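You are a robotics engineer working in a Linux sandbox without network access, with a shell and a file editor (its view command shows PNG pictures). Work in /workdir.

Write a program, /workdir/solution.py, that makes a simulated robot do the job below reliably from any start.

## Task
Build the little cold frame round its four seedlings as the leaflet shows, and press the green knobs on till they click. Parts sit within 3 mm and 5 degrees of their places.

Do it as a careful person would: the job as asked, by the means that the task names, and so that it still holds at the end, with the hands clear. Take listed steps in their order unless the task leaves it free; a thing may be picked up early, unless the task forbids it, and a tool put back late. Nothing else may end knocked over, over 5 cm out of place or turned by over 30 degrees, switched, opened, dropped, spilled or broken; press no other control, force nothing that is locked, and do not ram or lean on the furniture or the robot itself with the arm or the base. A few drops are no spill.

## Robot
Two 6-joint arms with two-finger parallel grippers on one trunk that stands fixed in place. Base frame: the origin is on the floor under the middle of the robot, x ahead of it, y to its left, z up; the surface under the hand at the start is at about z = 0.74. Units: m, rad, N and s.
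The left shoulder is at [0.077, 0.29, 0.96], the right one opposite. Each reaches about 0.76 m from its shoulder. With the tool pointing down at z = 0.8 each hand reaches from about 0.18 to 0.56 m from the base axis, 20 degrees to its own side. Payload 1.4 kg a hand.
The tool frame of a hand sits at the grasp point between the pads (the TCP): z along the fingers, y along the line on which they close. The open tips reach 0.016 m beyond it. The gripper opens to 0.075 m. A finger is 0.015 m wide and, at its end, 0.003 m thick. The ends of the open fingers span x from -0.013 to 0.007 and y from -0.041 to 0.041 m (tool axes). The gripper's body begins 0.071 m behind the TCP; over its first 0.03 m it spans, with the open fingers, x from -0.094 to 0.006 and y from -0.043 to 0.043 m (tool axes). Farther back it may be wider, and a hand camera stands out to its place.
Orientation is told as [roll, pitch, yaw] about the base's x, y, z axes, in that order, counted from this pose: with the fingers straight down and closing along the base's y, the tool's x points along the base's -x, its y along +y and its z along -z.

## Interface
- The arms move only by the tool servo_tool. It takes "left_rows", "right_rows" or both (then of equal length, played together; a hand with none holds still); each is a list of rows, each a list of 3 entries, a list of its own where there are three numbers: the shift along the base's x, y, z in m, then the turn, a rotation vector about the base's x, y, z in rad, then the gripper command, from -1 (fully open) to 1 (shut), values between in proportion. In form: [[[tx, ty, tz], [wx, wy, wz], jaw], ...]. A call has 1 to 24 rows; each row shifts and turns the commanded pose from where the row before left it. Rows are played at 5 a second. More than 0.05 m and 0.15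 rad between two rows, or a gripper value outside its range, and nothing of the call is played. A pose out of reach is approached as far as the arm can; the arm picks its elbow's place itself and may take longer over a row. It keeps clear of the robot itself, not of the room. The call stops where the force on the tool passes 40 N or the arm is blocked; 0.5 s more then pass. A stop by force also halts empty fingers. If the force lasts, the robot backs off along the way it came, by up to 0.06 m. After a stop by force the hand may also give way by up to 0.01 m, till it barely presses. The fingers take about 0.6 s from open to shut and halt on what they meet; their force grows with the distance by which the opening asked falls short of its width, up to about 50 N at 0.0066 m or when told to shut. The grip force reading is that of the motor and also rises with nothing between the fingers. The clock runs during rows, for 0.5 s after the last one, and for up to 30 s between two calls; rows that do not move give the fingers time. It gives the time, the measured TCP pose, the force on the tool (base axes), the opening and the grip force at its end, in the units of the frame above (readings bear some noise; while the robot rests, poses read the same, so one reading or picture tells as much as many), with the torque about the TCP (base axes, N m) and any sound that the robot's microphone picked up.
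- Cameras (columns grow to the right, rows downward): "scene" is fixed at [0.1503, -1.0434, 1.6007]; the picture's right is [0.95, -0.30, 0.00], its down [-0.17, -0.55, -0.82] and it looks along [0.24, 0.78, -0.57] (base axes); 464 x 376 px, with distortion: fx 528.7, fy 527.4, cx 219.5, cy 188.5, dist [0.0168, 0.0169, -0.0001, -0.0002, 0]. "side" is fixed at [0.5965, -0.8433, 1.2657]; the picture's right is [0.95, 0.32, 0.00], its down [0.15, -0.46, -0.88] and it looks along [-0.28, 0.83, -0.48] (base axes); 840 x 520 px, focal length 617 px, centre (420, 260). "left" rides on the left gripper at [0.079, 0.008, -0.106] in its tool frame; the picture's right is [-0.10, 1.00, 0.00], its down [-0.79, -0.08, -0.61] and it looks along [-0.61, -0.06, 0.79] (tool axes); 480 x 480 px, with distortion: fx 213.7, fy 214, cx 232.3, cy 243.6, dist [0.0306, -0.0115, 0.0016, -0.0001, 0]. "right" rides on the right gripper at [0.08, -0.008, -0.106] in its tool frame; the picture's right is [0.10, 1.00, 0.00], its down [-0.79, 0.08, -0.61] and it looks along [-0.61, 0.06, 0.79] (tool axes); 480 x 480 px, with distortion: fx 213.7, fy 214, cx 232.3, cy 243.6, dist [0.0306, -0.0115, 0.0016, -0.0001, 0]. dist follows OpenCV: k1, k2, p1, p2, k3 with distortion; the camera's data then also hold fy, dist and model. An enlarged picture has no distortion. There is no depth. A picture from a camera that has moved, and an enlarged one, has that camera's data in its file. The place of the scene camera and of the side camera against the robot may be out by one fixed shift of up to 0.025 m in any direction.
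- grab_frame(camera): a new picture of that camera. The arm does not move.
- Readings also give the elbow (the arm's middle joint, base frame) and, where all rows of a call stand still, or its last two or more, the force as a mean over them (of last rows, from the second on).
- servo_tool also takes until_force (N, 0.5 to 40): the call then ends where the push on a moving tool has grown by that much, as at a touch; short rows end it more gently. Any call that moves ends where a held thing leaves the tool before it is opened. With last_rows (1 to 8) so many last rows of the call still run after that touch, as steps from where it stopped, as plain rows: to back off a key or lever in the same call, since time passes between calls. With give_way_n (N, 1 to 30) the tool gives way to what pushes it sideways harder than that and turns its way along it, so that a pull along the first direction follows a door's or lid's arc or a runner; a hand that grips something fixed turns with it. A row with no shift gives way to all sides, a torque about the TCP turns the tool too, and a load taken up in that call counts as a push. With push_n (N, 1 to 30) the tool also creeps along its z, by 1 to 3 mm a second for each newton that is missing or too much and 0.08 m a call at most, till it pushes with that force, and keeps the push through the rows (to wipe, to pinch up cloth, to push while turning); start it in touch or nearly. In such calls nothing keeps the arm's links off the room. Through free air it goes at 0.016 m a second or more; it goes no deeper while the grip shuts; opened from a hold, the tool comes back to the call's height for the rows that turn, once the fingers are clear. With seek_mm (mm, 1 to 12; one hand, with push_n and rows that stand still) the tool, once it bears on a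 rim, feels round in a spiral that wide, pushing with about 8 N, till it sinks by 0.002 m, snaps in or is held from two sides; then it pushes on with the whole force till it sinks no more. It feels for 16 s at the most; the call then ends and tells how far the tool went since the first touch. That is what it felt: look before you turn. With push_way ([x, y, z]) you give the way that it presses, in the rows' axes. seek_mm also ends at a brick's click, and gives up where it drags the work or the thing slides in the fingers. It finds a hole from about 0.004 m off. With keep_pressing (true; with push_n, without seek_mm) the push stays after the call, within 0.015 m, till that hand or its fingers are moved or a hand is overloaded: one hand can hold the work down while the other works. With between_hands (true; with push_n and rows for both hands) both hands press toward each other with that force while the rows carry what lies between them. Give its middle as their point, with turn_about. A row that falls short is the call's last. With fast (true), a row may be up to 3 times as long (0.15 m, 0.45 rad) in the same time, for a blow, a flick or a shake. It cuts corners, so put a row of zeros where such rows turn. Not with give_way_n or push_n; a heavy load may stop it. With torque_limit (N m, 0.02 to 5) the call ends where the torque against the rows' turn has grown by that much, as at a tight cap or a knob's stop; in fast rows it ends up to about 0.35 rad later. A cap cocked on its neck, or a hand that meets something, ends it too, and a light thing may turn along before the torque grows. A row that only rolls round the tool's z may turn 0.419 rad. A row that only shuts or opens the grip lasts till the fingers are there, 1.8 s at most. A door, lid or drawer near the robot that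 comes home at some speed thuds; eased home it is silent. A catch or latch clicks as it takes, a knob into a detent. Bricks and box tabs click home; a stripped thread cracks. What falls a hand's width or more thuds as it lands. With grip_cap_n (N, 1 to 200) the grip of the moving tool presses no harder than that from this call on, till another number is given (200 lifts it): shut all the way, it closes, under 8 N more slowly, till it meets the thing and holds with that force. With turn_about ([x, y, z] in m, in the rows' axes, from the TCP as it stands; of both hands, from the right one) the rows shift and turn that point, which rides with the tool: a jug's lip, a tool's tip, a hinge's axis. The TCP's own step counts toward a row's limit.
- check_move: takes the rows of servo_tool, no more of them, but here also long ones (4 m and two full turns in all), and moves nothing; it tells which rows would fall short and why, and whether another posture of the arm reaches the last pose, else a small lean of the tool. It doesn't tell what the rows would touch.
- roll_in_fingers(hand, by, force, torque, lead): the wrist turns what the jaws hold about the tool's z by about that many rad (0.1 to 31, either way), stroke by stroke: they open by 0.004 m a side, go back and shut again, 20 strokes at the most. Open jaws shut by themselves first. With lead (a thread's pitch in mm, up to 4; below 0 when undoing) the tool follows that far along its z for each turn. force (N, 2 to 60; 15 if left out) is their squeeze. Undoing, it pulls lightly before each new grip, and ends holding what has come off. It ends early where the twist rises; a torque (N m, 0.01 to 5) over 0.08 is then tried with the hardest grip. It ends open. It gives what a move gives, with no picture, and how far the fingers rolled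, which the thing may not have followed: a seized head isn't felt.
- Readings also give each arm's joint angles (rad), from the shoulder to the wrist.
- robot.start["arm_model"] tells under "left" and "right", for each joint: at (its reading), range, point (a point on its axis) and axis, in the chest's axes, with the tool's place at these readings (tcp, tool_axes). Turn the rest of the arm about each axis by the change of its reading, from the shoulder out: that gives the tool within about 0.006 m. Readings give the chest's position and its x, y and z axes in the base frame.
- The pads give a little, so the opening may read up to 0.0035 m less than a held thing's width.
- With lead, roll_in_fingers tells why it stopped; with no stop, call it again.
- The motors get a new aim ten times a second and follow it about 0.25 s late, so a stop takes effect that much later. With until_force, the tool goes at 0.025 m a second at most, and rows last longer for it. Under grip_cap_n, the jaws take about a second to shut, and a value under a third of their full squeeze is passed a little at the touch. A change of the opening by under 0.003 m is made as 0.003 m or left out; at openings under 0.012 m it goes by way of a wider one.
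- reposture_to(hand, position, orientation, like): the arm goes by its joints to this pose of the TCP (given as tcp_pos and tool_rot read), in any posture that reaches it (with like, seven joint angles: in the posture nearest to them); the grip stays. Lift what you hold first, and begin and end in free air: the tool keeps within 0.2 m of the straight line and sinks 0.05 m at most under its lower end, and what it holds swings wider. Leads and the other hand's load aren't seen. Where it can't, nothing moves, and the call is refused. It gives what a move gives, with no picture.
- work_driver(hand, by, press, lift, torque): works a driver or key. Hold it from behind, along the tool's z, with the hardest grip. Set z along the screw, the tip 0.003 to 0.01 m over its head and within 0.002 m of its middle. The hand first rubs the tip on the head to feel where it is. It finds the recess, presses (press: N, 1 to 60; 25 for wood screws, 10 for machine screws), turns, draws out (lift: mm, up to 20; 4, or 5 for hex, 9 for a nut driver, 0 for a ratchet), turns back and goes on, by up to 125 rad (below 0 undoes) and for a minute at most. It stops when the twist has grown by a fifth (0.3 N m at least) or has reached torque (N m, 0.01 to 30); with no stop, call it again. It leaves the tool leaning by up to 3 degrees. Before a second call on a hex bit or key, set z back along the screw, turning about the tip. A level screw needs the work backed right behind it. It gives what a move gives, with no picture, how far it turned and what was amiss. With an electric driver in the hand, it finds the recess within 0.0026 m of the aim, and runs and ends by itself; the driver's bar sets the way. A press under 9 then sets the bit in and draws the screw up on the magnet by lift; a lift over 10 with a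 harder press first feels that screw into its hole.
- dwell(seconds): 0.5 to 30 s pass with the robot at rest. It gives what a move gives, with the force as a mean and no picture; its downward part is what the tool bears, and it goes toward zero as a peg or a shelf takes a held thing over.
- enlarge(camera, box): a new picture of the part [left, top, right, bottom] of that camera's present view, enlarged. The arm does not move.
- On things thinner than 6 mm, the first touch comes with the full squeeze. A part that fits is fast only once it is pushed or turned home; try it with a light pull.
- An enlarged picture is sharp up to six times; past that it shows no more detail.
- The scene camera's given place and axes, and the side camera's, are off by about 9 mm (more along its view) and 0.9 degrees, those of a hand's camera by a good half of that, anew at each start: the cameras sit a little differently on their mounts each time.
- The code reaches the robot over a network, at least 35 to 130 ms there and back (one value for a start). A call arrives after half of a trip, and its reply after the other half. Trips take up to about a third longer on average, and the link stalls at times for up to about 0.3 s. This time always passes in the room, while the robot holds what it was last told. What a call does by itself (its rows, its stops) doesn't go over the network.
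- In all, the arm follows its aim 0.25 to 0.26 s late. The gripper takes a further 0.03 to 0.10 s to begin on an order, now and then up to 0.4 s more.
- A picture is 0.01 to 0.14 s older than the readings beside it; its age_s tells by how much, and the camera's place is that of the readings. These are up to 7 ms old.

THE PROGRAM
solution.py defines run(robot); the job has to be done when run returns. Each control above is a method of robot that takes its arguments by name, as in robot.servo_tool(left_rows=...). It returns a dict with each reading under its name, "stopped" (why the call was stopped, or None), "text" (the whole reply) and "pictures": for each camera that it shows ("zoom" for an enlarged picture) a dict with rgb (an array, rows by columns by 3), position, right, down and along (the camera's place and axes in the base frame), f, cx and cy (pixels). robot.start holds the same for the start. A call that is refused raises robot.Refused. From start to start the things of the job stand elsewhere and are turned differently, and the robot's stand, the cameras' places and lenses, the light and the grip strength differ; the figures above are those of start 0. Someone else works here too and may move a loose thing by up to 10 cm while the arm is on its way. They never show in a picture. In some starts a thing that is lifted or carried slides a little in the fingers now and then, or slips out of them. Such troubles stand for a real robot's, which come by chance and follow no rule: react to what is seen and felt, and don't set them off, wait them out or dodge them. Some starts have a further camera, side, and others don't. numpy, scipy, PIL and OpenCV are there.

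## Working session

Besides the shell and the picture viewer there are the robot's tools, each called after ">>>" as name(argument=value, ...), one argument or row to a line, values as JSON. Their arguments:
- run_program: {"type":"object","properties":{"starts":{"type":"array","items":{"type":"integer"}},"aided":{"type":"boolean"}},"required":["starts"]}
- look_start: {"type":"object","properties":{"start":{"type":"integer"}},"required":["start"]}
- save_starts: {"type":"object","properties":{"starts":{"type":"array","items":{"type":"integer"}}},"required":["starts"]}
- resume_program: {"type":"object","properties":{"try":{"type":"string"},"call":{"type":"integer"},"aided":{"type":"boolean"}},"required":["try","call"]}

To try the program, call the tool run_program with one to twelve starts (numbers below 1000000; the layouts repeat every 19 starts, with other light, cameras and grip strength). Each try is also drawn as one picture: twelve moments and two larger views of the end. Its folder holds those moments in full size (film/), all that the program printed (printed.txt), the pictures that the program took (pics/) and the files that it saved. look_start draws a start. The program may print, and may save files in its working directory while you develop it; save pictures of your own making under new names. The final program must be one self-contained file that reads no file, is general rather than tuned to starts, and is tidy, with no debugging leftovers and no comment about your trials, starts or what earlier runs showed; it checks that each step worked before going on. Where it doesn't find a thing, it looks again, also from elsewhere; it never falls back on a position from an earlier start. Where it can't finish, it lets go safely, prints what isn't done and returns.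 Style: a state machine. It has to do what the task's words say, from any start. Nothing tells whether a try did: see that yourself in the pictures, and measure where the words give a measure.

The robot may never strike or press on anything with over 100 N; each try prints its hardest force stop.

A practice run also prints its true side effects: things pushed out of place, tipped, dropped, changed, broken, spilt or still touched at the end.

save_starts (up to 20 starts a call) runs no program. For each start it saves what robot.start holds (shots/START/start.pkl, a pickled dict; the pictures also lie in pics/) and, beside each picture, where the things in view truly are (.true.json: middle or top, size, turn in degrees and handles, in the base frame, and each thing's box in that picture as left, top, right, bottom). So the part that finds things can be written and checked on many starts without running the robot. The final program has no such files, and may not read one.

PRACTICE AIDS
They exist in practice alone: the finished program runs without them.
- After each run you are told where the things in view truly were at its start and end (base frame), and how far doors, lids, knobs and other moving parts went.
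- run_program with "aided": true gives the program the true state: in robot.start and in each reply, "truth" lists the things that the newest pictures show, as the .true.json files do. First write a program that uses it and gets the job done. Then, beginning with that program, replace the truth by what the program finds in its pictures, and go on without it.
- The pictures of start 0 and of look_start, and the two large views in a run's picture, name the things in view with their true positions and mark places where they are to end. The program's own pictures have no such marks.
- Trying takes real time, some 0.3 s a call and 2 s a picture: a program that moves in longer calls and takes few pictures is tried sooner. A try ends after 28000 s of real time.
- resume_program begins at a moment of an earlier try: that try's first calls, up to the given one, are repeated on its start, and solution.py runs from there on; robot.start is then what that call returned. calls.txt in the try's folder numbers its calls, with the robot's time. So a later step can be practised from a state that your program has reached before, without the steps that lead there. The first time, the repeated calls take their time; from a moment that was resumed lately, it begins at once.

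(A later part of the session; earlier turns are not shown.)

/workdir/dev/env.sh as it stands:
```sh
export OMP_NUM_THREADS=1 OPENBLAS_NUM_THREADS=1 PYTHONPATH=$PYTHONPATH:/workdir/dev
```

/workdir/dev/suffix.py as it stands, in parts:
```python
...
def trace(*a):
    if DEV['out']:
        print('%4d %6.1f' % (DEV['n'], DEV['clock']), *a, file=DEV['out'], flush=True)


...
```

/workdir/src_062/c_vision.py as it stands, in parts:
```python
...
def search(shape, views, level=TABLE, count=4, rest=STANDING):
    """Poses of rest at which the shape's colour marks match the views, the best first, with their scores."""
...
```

View /workdir/runs/065_start166/film.png

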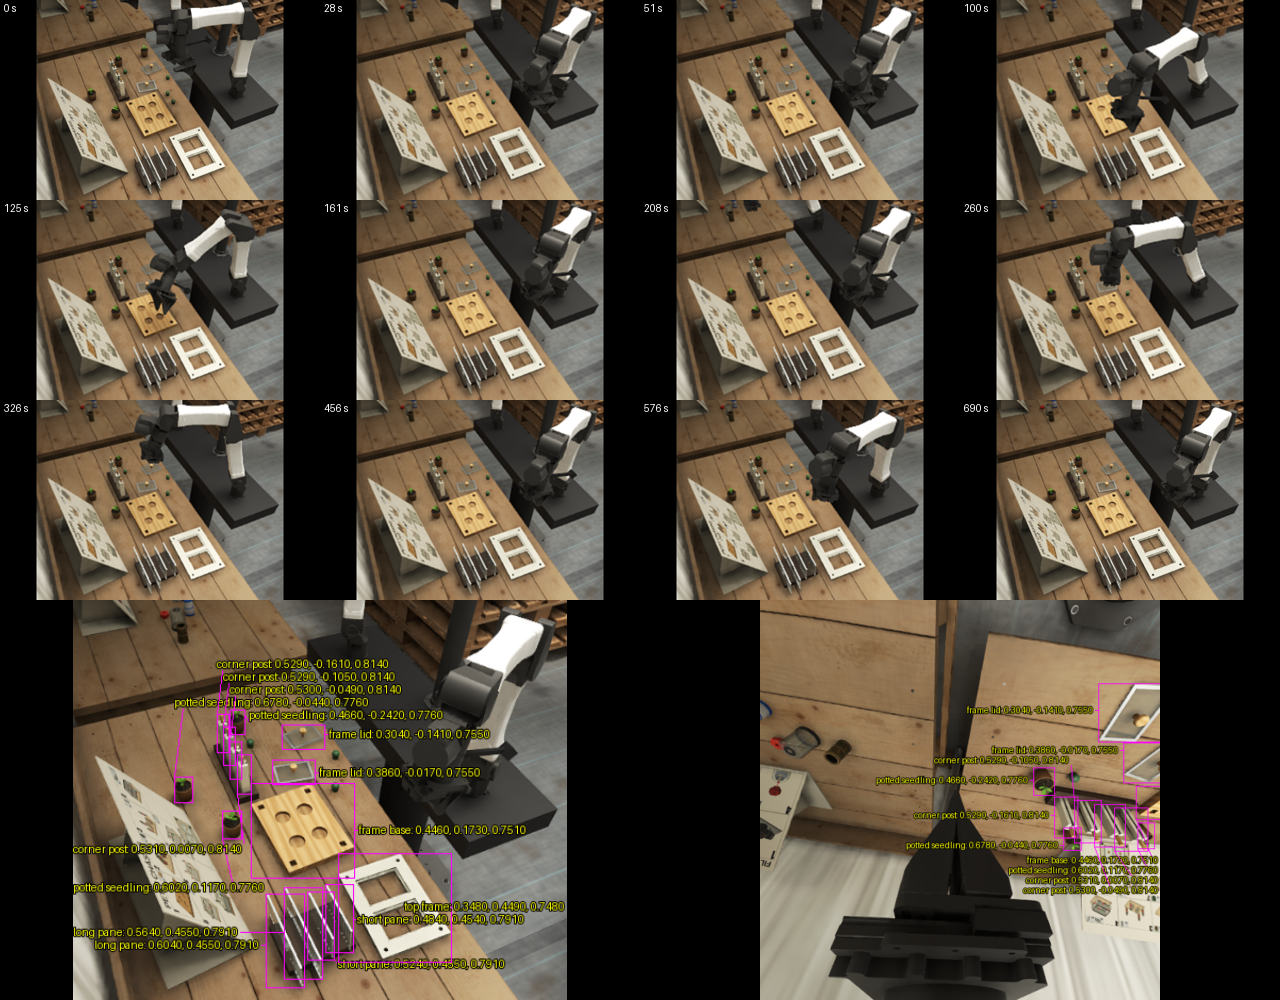

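```bash
cd /workdir/dev; . ./env.sh; awk '$1>=826 && $1<=990' ../runs/065_start168/trace.txt | cut -c1-135 | sed 's/{.until_force.: \([0-9]*\)}/u\1/' | grep -v "check_rack\|find_again\|u10\| off " | head -90; python - <<'E'
import glob,re,numpy as np
g=[]
for f in glob.glob('/workdir/runs/0[56]*/trace.txt'):
    st=None
    for l in open(f):
        if 'STATE' in l: st=l.split()[3]
        m=re.search(r' w ([\d.]+) g ([\d.]+)',l)
        if m and (st in('insert','press') or 'grip_cap' in l) and float(m[1])>1.5: g.append((float(m[2]),float(m[1]),f.split('/')[3],l.split()[0]))
print(len(g),sorted(g)[:12])
E
```

```text
 832  929.0   green [270. 300. 755.] 2.27
 836  935.5   green [270. 300. 755.] 5.72
 836  935.5   JUMP 208 examine knob [0.86] 128.9/0.5 [272.56 299.33 738.46] [-0.    0.01  1.  ]
 836  935.5   fit 209 examine knob [0.86] hand 0.1/0.0 hand 0.1/0.0 knob 0.0/0.0
 836  935.5   seek knob True [272.59 299.33 740.  ] lean 0 False
 836  935.5 STATE choose mem 576
 836  935.5 STATE grasp left knob [272.59 299.33 740.  ] to [528. -22. 871.] tilt 30
 837  942.7   PARK by travel right False False
 837  942.7   TRAVEL left reach True short 39
 838  942.7   fit 210 sight knob [0.68] hand 2.0/0.4 knob 2.4/0.1
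 839  943.9     l 19 rows u12 at [242.9, 310.8, 852.3] F [1.7, 0.0, 0.5] w 37.8 g 0.1  
 840  944.7     l 11 rows u12 at [242.9, 310.8, 852.3] F [0.0, 0.3, -0.1] w 37.8 g 0.0  
 841  945.4     l 11 rows u12 at [242.9, 310.8, 852.3] F [-0.2, -0.4, -0.4] w 37.8 g 0.1  
 842  946.2     l 11 rows u12 at [242.9, 310.8, 852.3] F [0.0, 0.3, 1.1] w 37.8 g 0.0  
 843  946.2   fit 211 sight knob [0.69] hand 2.1/0.2 knob 0.5/0.0
 844  947.1     l 19 rows u12 at [242.9, 310.8, 852.3] F [-0.6, -0.3, 0.4] w 37.8 g 0.1  
 845  947.9     l 11 rows u12 at [242.9, 310.8, 852.3] F [0.1, 0.2, 0.3] w 37.8 g 0.1  
 846  948.6     l 11 rows u12 at [242.9, 310.8, 852.3] F [0.1, -0.1, 1.0] w 37.8 g 0.0  
 847  949.4     l 11 rows u12 at [242.9, 310.8, 852.3] F [0.3, 0.1, -0.1] w 37.8 g 0.1  
 848  949.4   fit 212 sight knob [0.7] hand 1.9/0.2 knob 0.2/0.0
 849  950.3     l 19 rows u12 at [242.9, 310.8, 852.3] F [-0.4, -0.2, 0.2] w 37.8 g 0.1  
 850  951.0     l 11 rows u12 at [242.9, 310.7, 852.3] F [0.2, 0.2, 1.0] w 37.8 g 0.1  
 851  951.8     l 11 rows u12 at [242.9, 310.7, 852.3] F [0.6, -0.4, 0.4] w 37.8 g 0.0  
 852  952.6     l 11 rows u12 at [242.9, 310.7, 852.3] F [-0.3, 0.5, 0.1] w 37.8 g 0.0  
 853  952.6   fit 213 sight knob [0.68] hand 1.8/0.2 knob 0.1/0.0
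 853  952.6 TROUBLE the left hand does not get round the knob
 853  952.6 STATE recover
 854  953.5     l 1 rows {} at [242.9, 310.7, 852.3] F [0.4, 1.4, 0.5] w 37.8 g 0.1  
 855  954.2     l 1 rows {} at [242.9, 310.7, 852.3] F [0.9, 0.3, 0.1] w 37.8 g 0.0  
 856  955.4 STATE choose mem 576
 856  955.4 STATE survey
 888  994.5   green [270. 300. 755.] 2.70
 892 1000.8   green [270. 300. 755.] 6.05
 892 1000.8   JUMP 217 examine knob [0.85] 3.9/0.5 [272.45 299.6  738.42] [-0.  0.  1.]
 892 1000.8   fit 218 examine knob [0.85] hand 0.2/0.1 hand 0.3/0.1 knob 0.1/0.2
 892 1000.8   seek knob True [272.5  299.58 740.  ] lean 0 False
 892 1000.8 STATE choose mem 576
 892 1000.8 STATE grasp left knob [272.5  299.58 740.  ] to [528. -23. 871.] tilt 40
 893 1007.6   PARK by travel right False False
 893 1007.6   TRAVEL left reach True short 42
 894 1007.6   fit 219 sight knob [0.67] hand 2.0/0.3 knob 2.1/0.1
 895 1008.8     l 20 rows u12 at [238.7, 312.1, 850.3] F [0.3, 0.4, 0.3] w 37.8 g 0.0  
 896 1009.5     l 12 rows u12 at [238.7, 312.1, 850.3] F [-0.5, -0.2, 0.0] w 37.8 g 0.0  
 897 1010.3     l 12 rows u12 at [238.7, 312.1, 850.3] F [-0.1, -1.1, 0.2] w 37.8 g 0.1  
 898 1011.1     l 12 rows u12 at [238.7, 312.1, 850.3] F [0.4, -0.3, 0.0] w 37.8 g 0.0  
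 899 1011.1   fit 220 sight knob [0.71] hand 1.9/0.3 knob 0.2/0.0
 900 1011.9     l 20 rows u12 at [238.7, 312.1, 850.3] F [0.2, -0.1, 0.1] w 37.8 g 0.1  
 901 1012.7     l 12 rows u12 at [238.7, 312.1, 850.3] F [-0.4, -0.1, -0.3] w 37.8 g 0.0  
 902 1013.5     l 12 rows u12 at [238.7, 312.1, 850.3] F [-0.7, 0.9, 0.2] w 37.8 g 0.0  
 903 1014.3     l 12 rows u12 at [238.7, 312.1, 850.3] F [-0.1, 0.4, 0.8] w 37.8 g 0.1  
 904 1014.3   fit 221 sight knob [0.7] hand 1.8/0.3 knob 0.1/0.0
 905 1015.1     l 20 rows u12 at [238.7, 312.1, 850.3] F [-0.6, -1.4, 0.1] w 37.8 g 0.1  
 906 1015.9     l 12 rows u12 at [238.7, 312.1, 850.3] F [-1.0, 0.7, -0.6] w 37.8 g 0.1  
 907 1016.7     l 12 rows u12 at [238.7, 312.1, 850.3] F [-0.8, 0.0, 0.3] w 37.8 g 0.0  
 908 1017.4     l 12 rows u12 at [238.7, 312.1, 850.3] F [-0.9, -0.1, 0.5] w 37.8 g 0.0  
 909 1017.4   fit 222 sight knob [0.72] hand 1.6/0.3 knob 0.2/0.0
 909 1017.4 TROUBLE the left hand does not get round the knob
 909 1017.4 STATE recover
 910 1018.3     l 1 rows {} at [238.7, 312.1, 850.3] F [-1.1, -0.4, 0.9] w 37.8 g 0.1  
 911 1019.0     l 1 rows {} at [238.7, 312.1, 850.3] F [-0.3, 0.5, 0.8] w 37.8 g 0.0  
 912 1020.2 STATE choose mem 576
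 912 1020.2 STATE survey
 944 1059.5   green [270. 300. 755.] 2.67
 948 1065.7   green [270. 300. 755.] 6.01
 948 1065.7   JUMP 226 examine knob [0.85] 3.0/0.6 [272.6  299.61 738.19] [-0.01  0.01  1.  ]
 948 1065.7   fit 227 examine knob [0.85] hand 0.1/0.0 hand 0.1/0.1 knob 0.0/0.1
 948 1065.7   seek knob True [272.62 299.61 740.  ] lean 0 False
 948 1065.7 STATE choose mem 576
 948 1065.7 STATE grasp right knob [272.62 299.61 740.  ] to [527. -22. 871.] tilt 40
 951 1078.2   fit 228 sight knob [0.67] hand 0.7/0.4 knob 1.6/0.1
 952 1082.3     r 4 rows u12 at [269.8, 305.4, 773.9] F [-0.9, -0.6, 0.6] w 37.8 g 0.2  
 953 1083.0     r 1 rows u12 at [270.2, 305.5, 772.4] F [-1.1, -3.2, 0.7] w 37.8 g 0.0  
 954 1083.8     r 1 rows u12 at [270.3, 304.5, 771.1] F [0.9, 1.7, -0.3] w 37.8 g 0.0  
 955 1084.6     r 1 rows u12 at [270.9, 304.5, 771.4] F [-1.1, -3.0, 0.2] w 37.8 g 0.0  
 956 1084.6   fit 229 sight knob [0.6] hand 1.2/0.5 knob 0.3/0.0
 957 1085.6     r 1 rows {'grip_cap_n': 200} at [270.3, 305.9, 772.6] F [-0.2, 2.0, 1.2] w 20.3 g 52.3  
 958 1087.0 STATE carry
 959 1087.0   fit 230 carry knob [0.65] knob 1.4/0.6
 961 1094.2 STATE insert
 963 1094.2   fit 231 measure knob [0.74 0.82 0.82 0.   0.   0.83 0.71 0.   0.  ] frame 0.9/0.1 hand 1.0/0.3 hand 2.4/0.4 knob 0.8/0.6
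 969 1098.6   fit 232 measure knob [0.65 0.79 0.78 0.   0.   0.84 0.71 0.   0.  ] frame 0.4/0.0 hand 0.4/0.1 hand 1.9/0.3 knob 0.3/0.4
 975 1102.1   fit 233 measure knob [0.67 0.78 0.83 0.   0.   0.87 0.72 0.   0.  ] frame 0.2/0.0 hand 0.5/0.1 hand 1.8/0.2 knob 0.1/1.3
 980 1104.8   fit 234 measure knob [0.64 0.79 0.8  0.   0.   0.82 0.71 0.   0.  ] frame 0.2/0.1 hand 0.3/0.1 hand 1.8/0.3 knob 0.4/0.5
 981 1106.2     r 1 rows u8 at [524.8, -19.9, 906.1] F [-0.7, -1.6, 4.8] w 20.3 g 51.7  
 982 1107.3     r 1 rows u8 at [528.3, -18.6, 906.7] F [-1.7, -0.6, 1.3] w 20.3 g 52.3 stopped in row 1 (right hand): t
 984 1107.3   fit 235 measure knob [0.64 0.77 0.86 0.   0.   0.79 0.71 0.   0.  ] frame 0.5/0.5 hand 1.7/0.5 hand 2.0/0.5 knob 0.9/2.3
 987 1108.5   fit 236 measure knob [0.78 0.82 0.86 0.   0.   0.83 0.78 0.   0.  ] frame 0.2/0.2 hand 0.8/0.1 hand 0.9/0.4 knob 0.2/1.4
10227 [(5.3, 44.6, '062_start152', '158'), (5.5, 44.3, '065_start162', '236'), (5.5, 44.6, '062_start152', '153'), (5.7, 44.5, '058_start143', '155'), (5.7, 44.6, '065_start162', '235'), (5.7, 44.7, '058_start134', '176'), (5.7, 44.9, '052_start121', '182'), (5.8, 44.6, '065_start160', '113'), (5.8, 44.6, '065_start160', '118'), (5.8, 44.6, '065_start162', '223'), (5.8, 44.7, '058_start134', '173'), (5.8, 45.0, '065_start167', '197')]
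```

```bash
cd /workdir; du -sh .; ls; wc src/*.py; cat src/d_arm.py
```

```text
3.0G	.
dev
pics
runs
shots
solution.py
src
src_052
src_058
src_062
start0
view
    95    299   2487 src/a_geometry.py
   303   2050  15682 src/b_shapes.py
   278   1837  15056 src/c_vision.py
   335   2089  17522 src/d_arm.py
   395   2600  21784 src/e_bench.py
   425   3082  25001 src/f_plan.py
   537   2821  25099 src/g_job.py
  2368  14778 122631 total
from c_vision import *

# ----------------------------------------------------------------------------
# The arms: kinematics, solids and motion.
# ----------------------------------------------------------------------------

UPPER_ARM, FOREARM, WRIST, ELBOW_BEND = 0.264, 0.2522, 0.0739, 0.2402
FINGER_TIP = shift(0.044, 0, 0.1664)
LOWER = np.array([-2.583, -1.536, 0.035, -1.536, 0.035, -2.059])
UPPER = np.array([3.019, 2.059, 3.054, 1.536, 3.107, 2.059])
DOWN = turn('y', np.pi)
SHOULDER = shift(z=0.96)
OPEN = 0.075
STIFFNESS = np.array([300, 330, 400, 23, 23, 15])

FINGER_SECTIONS = [((-8, 7), 3, 16), ((-23, 8), 5, -2), ((-40, 10), 8, -20), ((-58, 11), 14, -35),
                   ((-92, 13), 18, -49), ((-92, 13), 18, -62)]
FINGER = Shape([np.vstack([grid(x, (0, y), [z]) for x, y, z in pair]) for pair in zip(FINGER_SECTIONS, FINGER_SECTIONS[1:])], spacing=7)
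FINGER_EDGES = Shape([block(1, 1, (-61, -60))],
                     [line((5.95, 2.88, 13), (5.9, 5.6, -2), ANY, 1), line((3, 0, 14.2), (-4, 0, 14.2), ANY, 1),
                      line((-7.14, 0, 12), (-17.8, 0, 0), ANY, 1), line((4.55, 1.2, 16), (4.55, 1.9, 16), ANY, 0.15)])
PALM = Shape([block((-94, 12), 48, (-95, -53)), drum((-190, 31), (-95, 31), x=-44), block((-14, 70), 12, (-112, -100)),
              carry(shift(79, 0, -106) @ turn('y', -0.66), block(12, 20, 12))], spacing=14)
HAND_CORNERS = np.vstack(FINGER.solids + PALM.solids)
HAND_CORNERS = HAND_CORNERS[ConvexHull(HAND_CORNERS).vertices]
LINKS = [Shape([block(40, 40, (-40, 300))], spacing=40), Shape([block(42, 36, (-30, 280))], spacing=25),
         Shape([block((-92, 36), 36, (-30, 108))], spacing=20)]


def chain(side, joints):
    """Poses of the upper arm, the forearm, the wrist and the tool. The side is 1 on the right and -1 on the left."""
    q = np.moveaxis(joints, -1, 0)
    upper = shift(0.06, -0.3 * side) @ SHOULDER @ turn('z', side * q[0]) @ shift(0.02) @ turn('y', q[1])
    fore = upper @ shift(z=UPPER_ARM) @ turn('y', q[2] - ELBOW_BEND)
    wrist = fore @ shift(z=FOREARM) @ turn('y', q[3] + ELBOW_BEND)
    return upper, fore, wrist, wrist @ shift(z=WRIST) @ turn('x', side * (q[4] - np.pi / 2)) @ turn('z', side * q[5]) @ FINGER_TIP


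def solve(side, tool):
    """Joint angles for a pose of the tool, and by how much the arm could stretch farther."""
    hand = inverse(shift(0.06, -0.3 * side) @ SHOULDER) @ tool @ inverse(FINGER_TIP)
    swing = np.arctan2(hand[..., 1, 3], hand[..., 0, 3])
    hand = turn('z', -swing) @ hand
    sway, pitch = -np.arcsin(hand[..., 1, 2].clip(-1, 1)), np.arctan2(hand[..., 0, 2], hand[..., 2, 2]) % (2 * np.pi)
    roll = heading(turn('x', -sway) @ turn('y', -pitch) @ hand)
    out, up = hand[..., 0, 3] - 0.02 - WRIST * np.sin(pitch), hand[..., 2, 3] - WRIST * np.cos(pitch)
    span = np.hypot(out, up)
    elbow = np.arccos(((span ** 2 - UPPER_ARM ** 2 - FOREARM ** 2) / (2 * UPPER_ARM * FOREARM)).clip(-1, 1))
    lift = np.arctan2(out, up) - np.arctan2(FOREARM * np.sin(elbow), UPPER_ARM + FOREARM * np.cos(elbow))
    joints = [side * swing, lift, elbow + ELBOW_BEND, pitch - lift - elbow - ELBOW_BEND, side * sway + np.pi / 2, side * roll]
    return np.stack(joints, -1), UPPER_ARM + FOREARM - span


def hand_pose(point, bearing, tilt):
    """The tool at the point, leaning from the vertical so that the fingers point toward the bearing."""
    return shift(*np.moveaxis(np.asarray(point), -1, 0)) @ turn('z', bearing) @ turn('y', -tilt) @ DOWN


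def finger_poses(opening):
    return shift(y=opening / 2), shift(y=-opening / 2) @ np.diag([1.0, -1.0, 1.0, 1.0])


STAND = Thing('stand', np.eye(4), shape=Shape([block((-170, 167), 440, (810, 862)), block((-75, 0), 40, (860, 1600)),
                                               block((10, 110), (250, 350), (860, 1000)),
                                               block((10, 110), (-350, -250), (860, 1000))], spacing=200))

# What the readings leave out: joint offsets, the joints' give under the hand's weight, the seat of the
# camera, a steady shift of the hand, and the tilt of the arm's mount.
OFFSETS, GIVE, CAMERA_SEAT, HAND_SHIFT, ARM_TILT = slice(0, 6), slice(6, 10), slice(10, 16), slice(16, 19), slice(19, 21)
ERROR_SIZES = np.array([0.02, 0.02, 0.02, 0.05, 0.025, 0.035] + [0.012, 0.012, 0.02, 0.04] + [0.004, 0.004, 0.009] + [0.008] * 3
                       + [0.015, 0.007, 0.01] + [0.01, 0.01])
USUAL_GIVE = np.array([0.018, 0.004, 0.03, 0.07])
ELBOW_PLAY = 0.13


def shifted(side, joints, step):
    """The joints with the hand shifted by a small step. A nearly stretched elbow follows only part of the way."""
    moved = solve(side, shift(*step) @ chain(side, joints)[3])[0]
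    bending = (moved - joints)[..., 2:3]
    return moved + (bending - bending.clip(-ELBOW_PLAY, ELBOW_PLAY)) * (0, 0.5, -1, 0.5, 0, 0)


def levers(side, joints):
    """How far the hand's weight hangs out from each of the four joints that bear it."""
    upper, fore, wrist, tool = chain(side, joints)
    weight = (tool @ shift(-0.04, 0, -0.1))[..., :3, 3]
    pivots = [(upper, 1), (fore, 1), (wrist, 1), (wrist @ shift(z=WRIST), 0)]
    return np.stack([np.cross(pose[..., :3, axis], weight - pose[..., :3, 3])[..., 2] * (-1 if axis else -side)
                     for pose, axis in pivots], -1)


class Hand(Node):
    """Where the tool is, and how far it may be off from there: the farther, the more the elbow is stretched."""

    def __init__(self, pose, elbow):
        super().__init__(pose)
        self.doubt = (1 + 2.5 * ramp(elbow, 0.9, 0.45)) * spread(1.5, 1.5, 1.0, 0.3, 0.3, 0.3, about=shift(0.05, 0, -0.1))


class Arm:
    """One arm. Joints and poses are the true ones, as far as the calibration knows, unless named as read.

    The hand is a node at the tool, made anew after each move; views and the held thing ride on it.
    """

    def __init__(self, robot, name):
        self.robot, self.name, self.side = robot, name, 1 if name == 'right' else -1
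        self.reading, self.errors = robot.start, np.zeros(len(ERROR_SIZES))
        self.lens = {key: robot.start['pictures'][name][key] for key in ('f', 'cx', 'cy')}
        self.size = robot.start['pictures'][name]['rgb'].shape[0]
        self.first_joints = self.read_joints()
        self.given_mount = inverse(chain(self.side, self.first_joints)[3]) @ camera_pose(robot.start['pictures'][name])
        self.opening, self.table_colour, self.held, self.heard = self.read('width'), None, None, ''
        self.postures = self.sample_postures()
        self.renew_hand()

    def read(self, key):
        return self.reading[f'{self.name}_{key}']

    def read_joints(self):
        return np.delete(self.read('joint angles'), 2)

    def bend(self, joints, errors):
        sag = levers(self.side, joints) * (USUAL_GIVE + errors[GIVE])
        return errors[OFFSETS] + np.insert(sag, [0, 4], 0, axis=-1)

    def true_joints(self, read_joints, errors):
        joints = shifted(self.side, read_joints, errors[HAND_SHIFT])
        return joints + self.bend(joints, errors)

    @staticmethod
    def seat(errors):
        return SHOULDER @ twist([0, 0, 0, *errors[ARM_TILT], 0]) @ inverse(SHOULDER)

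    def tool_at(self, read_joints, errors):
        return self.seat(errors) @ chain(self.side, self.true_joints(read_joints, errors))[3]

    def mount_at(self, errors):
        return self.given_mount @ twist(errors[CAMERA_SEAT])

    @property
    def joints(self):
        return self.true_joints(self.read_joints(), self.errors)

    @property
    def mount(self):
        return self.mount_at(self.errors)

    def renew_hand(self):
        self.hand = Hand(self.frames(self.joints)[3], self.joints[2])
        if self.held:
            self.held.parent = self.hand

    def frames(self, joints):
        return [self.seat(self.errors) @ pose for pose in chain(self.side, joints)]

    def as_read(self, joints):
        return shifted(self.side, joints - self.bend(joints - self.errors[OFFSETS], self.errors), -self.errors[HAND_SHIFT])

    def slack(self, joints):
        """The least angle left to a joint's stop or to the stretched elbow."""
        aims = np.stack([self.as_read(joints), joints - self.errors[OFFSETS]])
        return np.minimum(np.minimum(aims - LOWER, UPPER - aims).min(-1), (aims[..., 2] - ELBOW_BEND) / 2 - 0.08).min(0)

    def posture(self, tool):
        """Joints for a pose of the tool, and their slack, which is below 0 where the pose is out of reach."""
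        joints, spare = solve(self.side, inverse(self.seat(self.errors)) @ tool)
        return joints, np.where(spare > 0, self.slack(joints), spare - 0.1)

    def sample_postures(self):
        """A stock of postures over the table to choose viewpoints from."""
        draw = np.random.default_rng(0).uniform((-1.2, 0.18, 0.83, -2.1, -0.3, -0.6), (1.4, 0.6, 1.16, 2.1, 0.9, 0.6), (40000, 6))
        swing, radius, height, bearing, tilt, sway = draw.T
        swing = swing * self.side
        points = np.stack([0.06 + radius * np.cos(swing), radius * np.sin(swing) - 0.3 * self.side, height], 1)
        joints, slack = self.posture(hand_pose(points, swing + bearing, tilt) @ turn('x', sway))
        return joints[(slack > 0.12) & (joints[:, 2] > 0.85) & (points[:, 0] > 0.22) & (abs(points[:, 1]) < 0.5)]

    def cameras(self, postures):
        return self.frames(postures)[3] @ self.mount

    def in_sight(self, postures, points):
        """For each posture and point: whether the camera has it clear of the fingers, and how far away it is."""
        cameras = self.cameras(postures)
        pixels = project(self.lens, cameras, points)[0] / self.size
        limit = np.clip(0.42 + 0.9 * (abs(pixels[..., 0] - 0.5) - 0.15), 0.42, 0.6)
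        shown = (abs(pixels[..., 0] - 0.5) < 0.46) & (pixels[..., 1] > 0.04) & (pixels[..., 1] < limit)
        return shown, norm(points - cameras[:, None, :3, 3])

    def parts(self, joints=None, opening=None):
        """The fingers, the palm and the links, as things."""
        *links, tool = self.frames(self.joints if joints is None else joints)
        fingers = finger_poses(max(self.read('width'), self.opening) if opening is None else opening)
        return ([Thing('finger', tool @ pose, shape=FINGER) for pose in fingers] + [Thing('palm', tool, shape=PALM)]
                + [Thing('link', pose, shape=shape) for pose, shape in zip(links, LINKS)])

    def servo(self, rows, **options):
        try:
            self.reading = self.robot.servo_tool(**{f'{self.name}_rows': rows}, **options)
        except self.robot.Refused as refusal:
            return str(refusal)
        self.heard += str(self.reading.get('heard') or '')
        self.renew_hand()
        return self.reading['stopped']

    def play(self, steps, speed=1.0, **options):
        """Plays steps of the commanded pose. Tells why the arm stopped, if it did."""
        jaw = float(np.clip(1 - 2 * self.opening / OPEN, -1, 1))
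        rows = []
        for step in steps:
            count = int(max(norm(step[:3]) / 0.049, norm(step[3:]) / 0.147) / speed) + 1
            rows += [[(step[:3] / count).tolist(), (step[3:] / count).tolist(), jaw]] * count
        for first in range(0, len(rows), 24):
            stop = self.servo(rows[first:first + 24], **options)
            if stop:
                return stop
        return None

    def steps_through(self, postures):
        poses = chain(self.side, self.as_read(np.vstack([self.joints, postures])))[3]
        return step_between(poses[:-1], poses[1:])

    def swing(self, legs):
        """Straight moves of the joints from posture to posture, with a short rest between them."""
        stations, postures = [self.joints, *legs], []
        for start, end in zip(stations, stations[1:]):
            path = np.linspace(start, end, 200)
            steps = self.steps_through(path)[1:]
            rows = np.cumsum(np.maximum(norm(steps[:, :3]) / 0.044, norm(steps[:, 3:]) / 0.132))
            cuts = np.searchsorted(rows, np.linspace(0, rows[-1], int(rows[-1]) + 2)[1:-1])
            postures += [*path[cuts + 1], end, end]
        return self.play(self.steps_through(postures[:-1]))

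    def glide(self, steps, **options):
        """Straight moves of the hand; each step counts from where it is now."""
        return self.play(self.steps_through(self.posture(stepped(self.frames(self.joints)[3], steps))[0]), 0.6, **options)

    def bring(self, tool, **options):
        """Takes the hand to a pose near by, sideways before downward, and nudges it till the readings show it there."""
        step = step_between(self.hand.pose, tool)
        goal = stepped(self.frames(self.joints)[3], step)
        stop = self.glide([step * (1, 1, 0, 1, 1, 1), step] if step[2] < -0.01 else [step], **options)
        for _ in range(3):
            step = step_between(self.hand.pose, goal)
            if stop or norm(step * (1, 1, 0.3, 0.06, 0.06, 0.06)) < 0.7 * MM:
                break
            stop = self.glide([step * (0.7, 0.7, 0.4, 0.7, 0.7, 0.7)], **options)
        return stop

    def rise(self, height, **options):
        return self.glide([[0, 0, height, 0, 0, 0]], **options)

    def load(self):
        return self.read('wrist_force')[2]

    def bear(self, force, anchor):
        """Presses straight down with about this force and keeps the hand over the anchor pose.

        Each joint is led by as much as it will give; else the soft wrist would swerve and drag the work along.
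        """
        tool = self.frames(self.joints)[3]
        lifts = (self.frames(self.joints + 1e-4 * np.eye(6))[3][:, 2, 3] - tool[2, 3]) / 1e-4
        lead = np.clip(self.load() - force, -6, 12) * lifts / STIFFNESS
        over = stepped(tool, step_between(tool, anchor) * (0.6, 0.6, 0, 0.6, 0.6, 0.6))
        return self.play([*self.steps_through([self.posture(over)[0] + lead]), *np.zeros((2, 6))], 0.15)

    def snap(self, points, margin):
        """A picture without distortion from the hand's camera, enlarged to the points and a margin in pixels."""
        low, high = np.zeros(2), np.full(2, float(self.size))
        if points is not None:
            pixels = project(self.lens, self.hand.pose @ self.mount, points)[0].clip(0, self.size)
            half = np.clip(np.ptp(pixels, axis=0).max() / 2 + margin, 50, self.size / 2)
            middle = np.clip((pixels.min(0) + pixels.max(0)) / 2, half, self.size - half)
            low, high = middle - half, middle + half
        return self.robot.enlarge(camera=self.name, box=[int(v) for v in (*low, *high)])['pictures']['zoom']

    def grip(self, opening, **options):
        self.opening = opening
        self.play(np.zeros((1, 6)), **options)

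    def room(self, joints, obstacles, table=True):
        """How far the hand, the wrist, the forearm and the held thing keep from the obstacles."""
        parts = self.parts(joints)
        if self.held:
            parts.append(Thing(self.held.kind, parts[2].pose @ self.held.offset))
        return clearance(parts[:3] + parts[4:], obstacles, table)

    def route(self, goal, obstacles, margin=0.015):
        """The shortest chain of straight joint moves to the goal that keeps clear, or None."""
        ends, weights = np.stack([self.joints, goal]), np.array([3, 3, 2, 1.3, 1, 0.7])
        tight = self.room(ends, obstacles)

        def tilt(path):
            return lean(self.frames(path)[3] @ self.held.offset) if self.held else np.zeros(1)

        def clear(path):
            away = norm(self.frames(path)[3][:, None, :3, 3] - self.frames(ends)[3][:, :3, 3])
            needed = np.minimum((tight - 0.002 + 0.2 * (away - 0.015).clip(0, None)).min(1), margin)
            return (self.room(path, obstacles) >= needed) & (tilt(path) < max(25 * DEG, 1.5 * tilt(ends).max()))

        def passable(start, end):
            count = int(norm((end - start) * weights) / 0.1) + 3
            path = np.linspace(start, end, count)
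            return all(clear(path[k::4]).all() for k in (2, 0, 1, 3) if k < count)

        if passable(*ends):
            return [goal]
        random = np.random.default_rng(0)
        lifts = np.array([[0.02], [0.06], [0.12]])
        lifted = np.vstack([*self.posture(shift(z=lifts) @ self.frames(ends)[3])[0], *(ends - lifts[..., None] * (0, 2, 0, 0, 0, 0))])
        for scatter in (0.06, 0.15, 0.3):
            blend = random.uniform(-0.3, 1.3, (150, 1)).clip(0, 1)
            nodes = ends[0] + blend * (ends[1] - ends[0]) + random.normal(0, scatter, (150, 6)) / weights * 2
            nodes[:, 1:3] -= random.uniform(0, 0.25 + scatter, (150, 2)) * (1, 0.5)
            nodes = np.vstack([lifted, nodes])
            nodes = nodes[self.slack(nodes) > 0.02]
            nodes = np.vstack([ends, nodes[clear(nodes)][:60]])
            lengths, checked = norm((nodes[:, None] - nodes) * weights) + 0.5, {(0, 1): False}
            lengths[0, 1] = np.inf
            while len(checked) < 250:
                before = dijkstra(lengths, indices=0, return_predecessors=True)[1]
                order = [1]
                while order[0] > 0:
                    order.insert(0, before[order[0]])
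                if order[0] < 0:
                    break
                for leg in zip(order, order[1:]):
                    if leg not in checked:
                        checked[leg] = passable(*nodes[list(leg)])
                    if not checked[leg]:
                        lengths[leg] = np.inf
                        break
                else:
                    return list(nodes[order[1:]])
        return None
```

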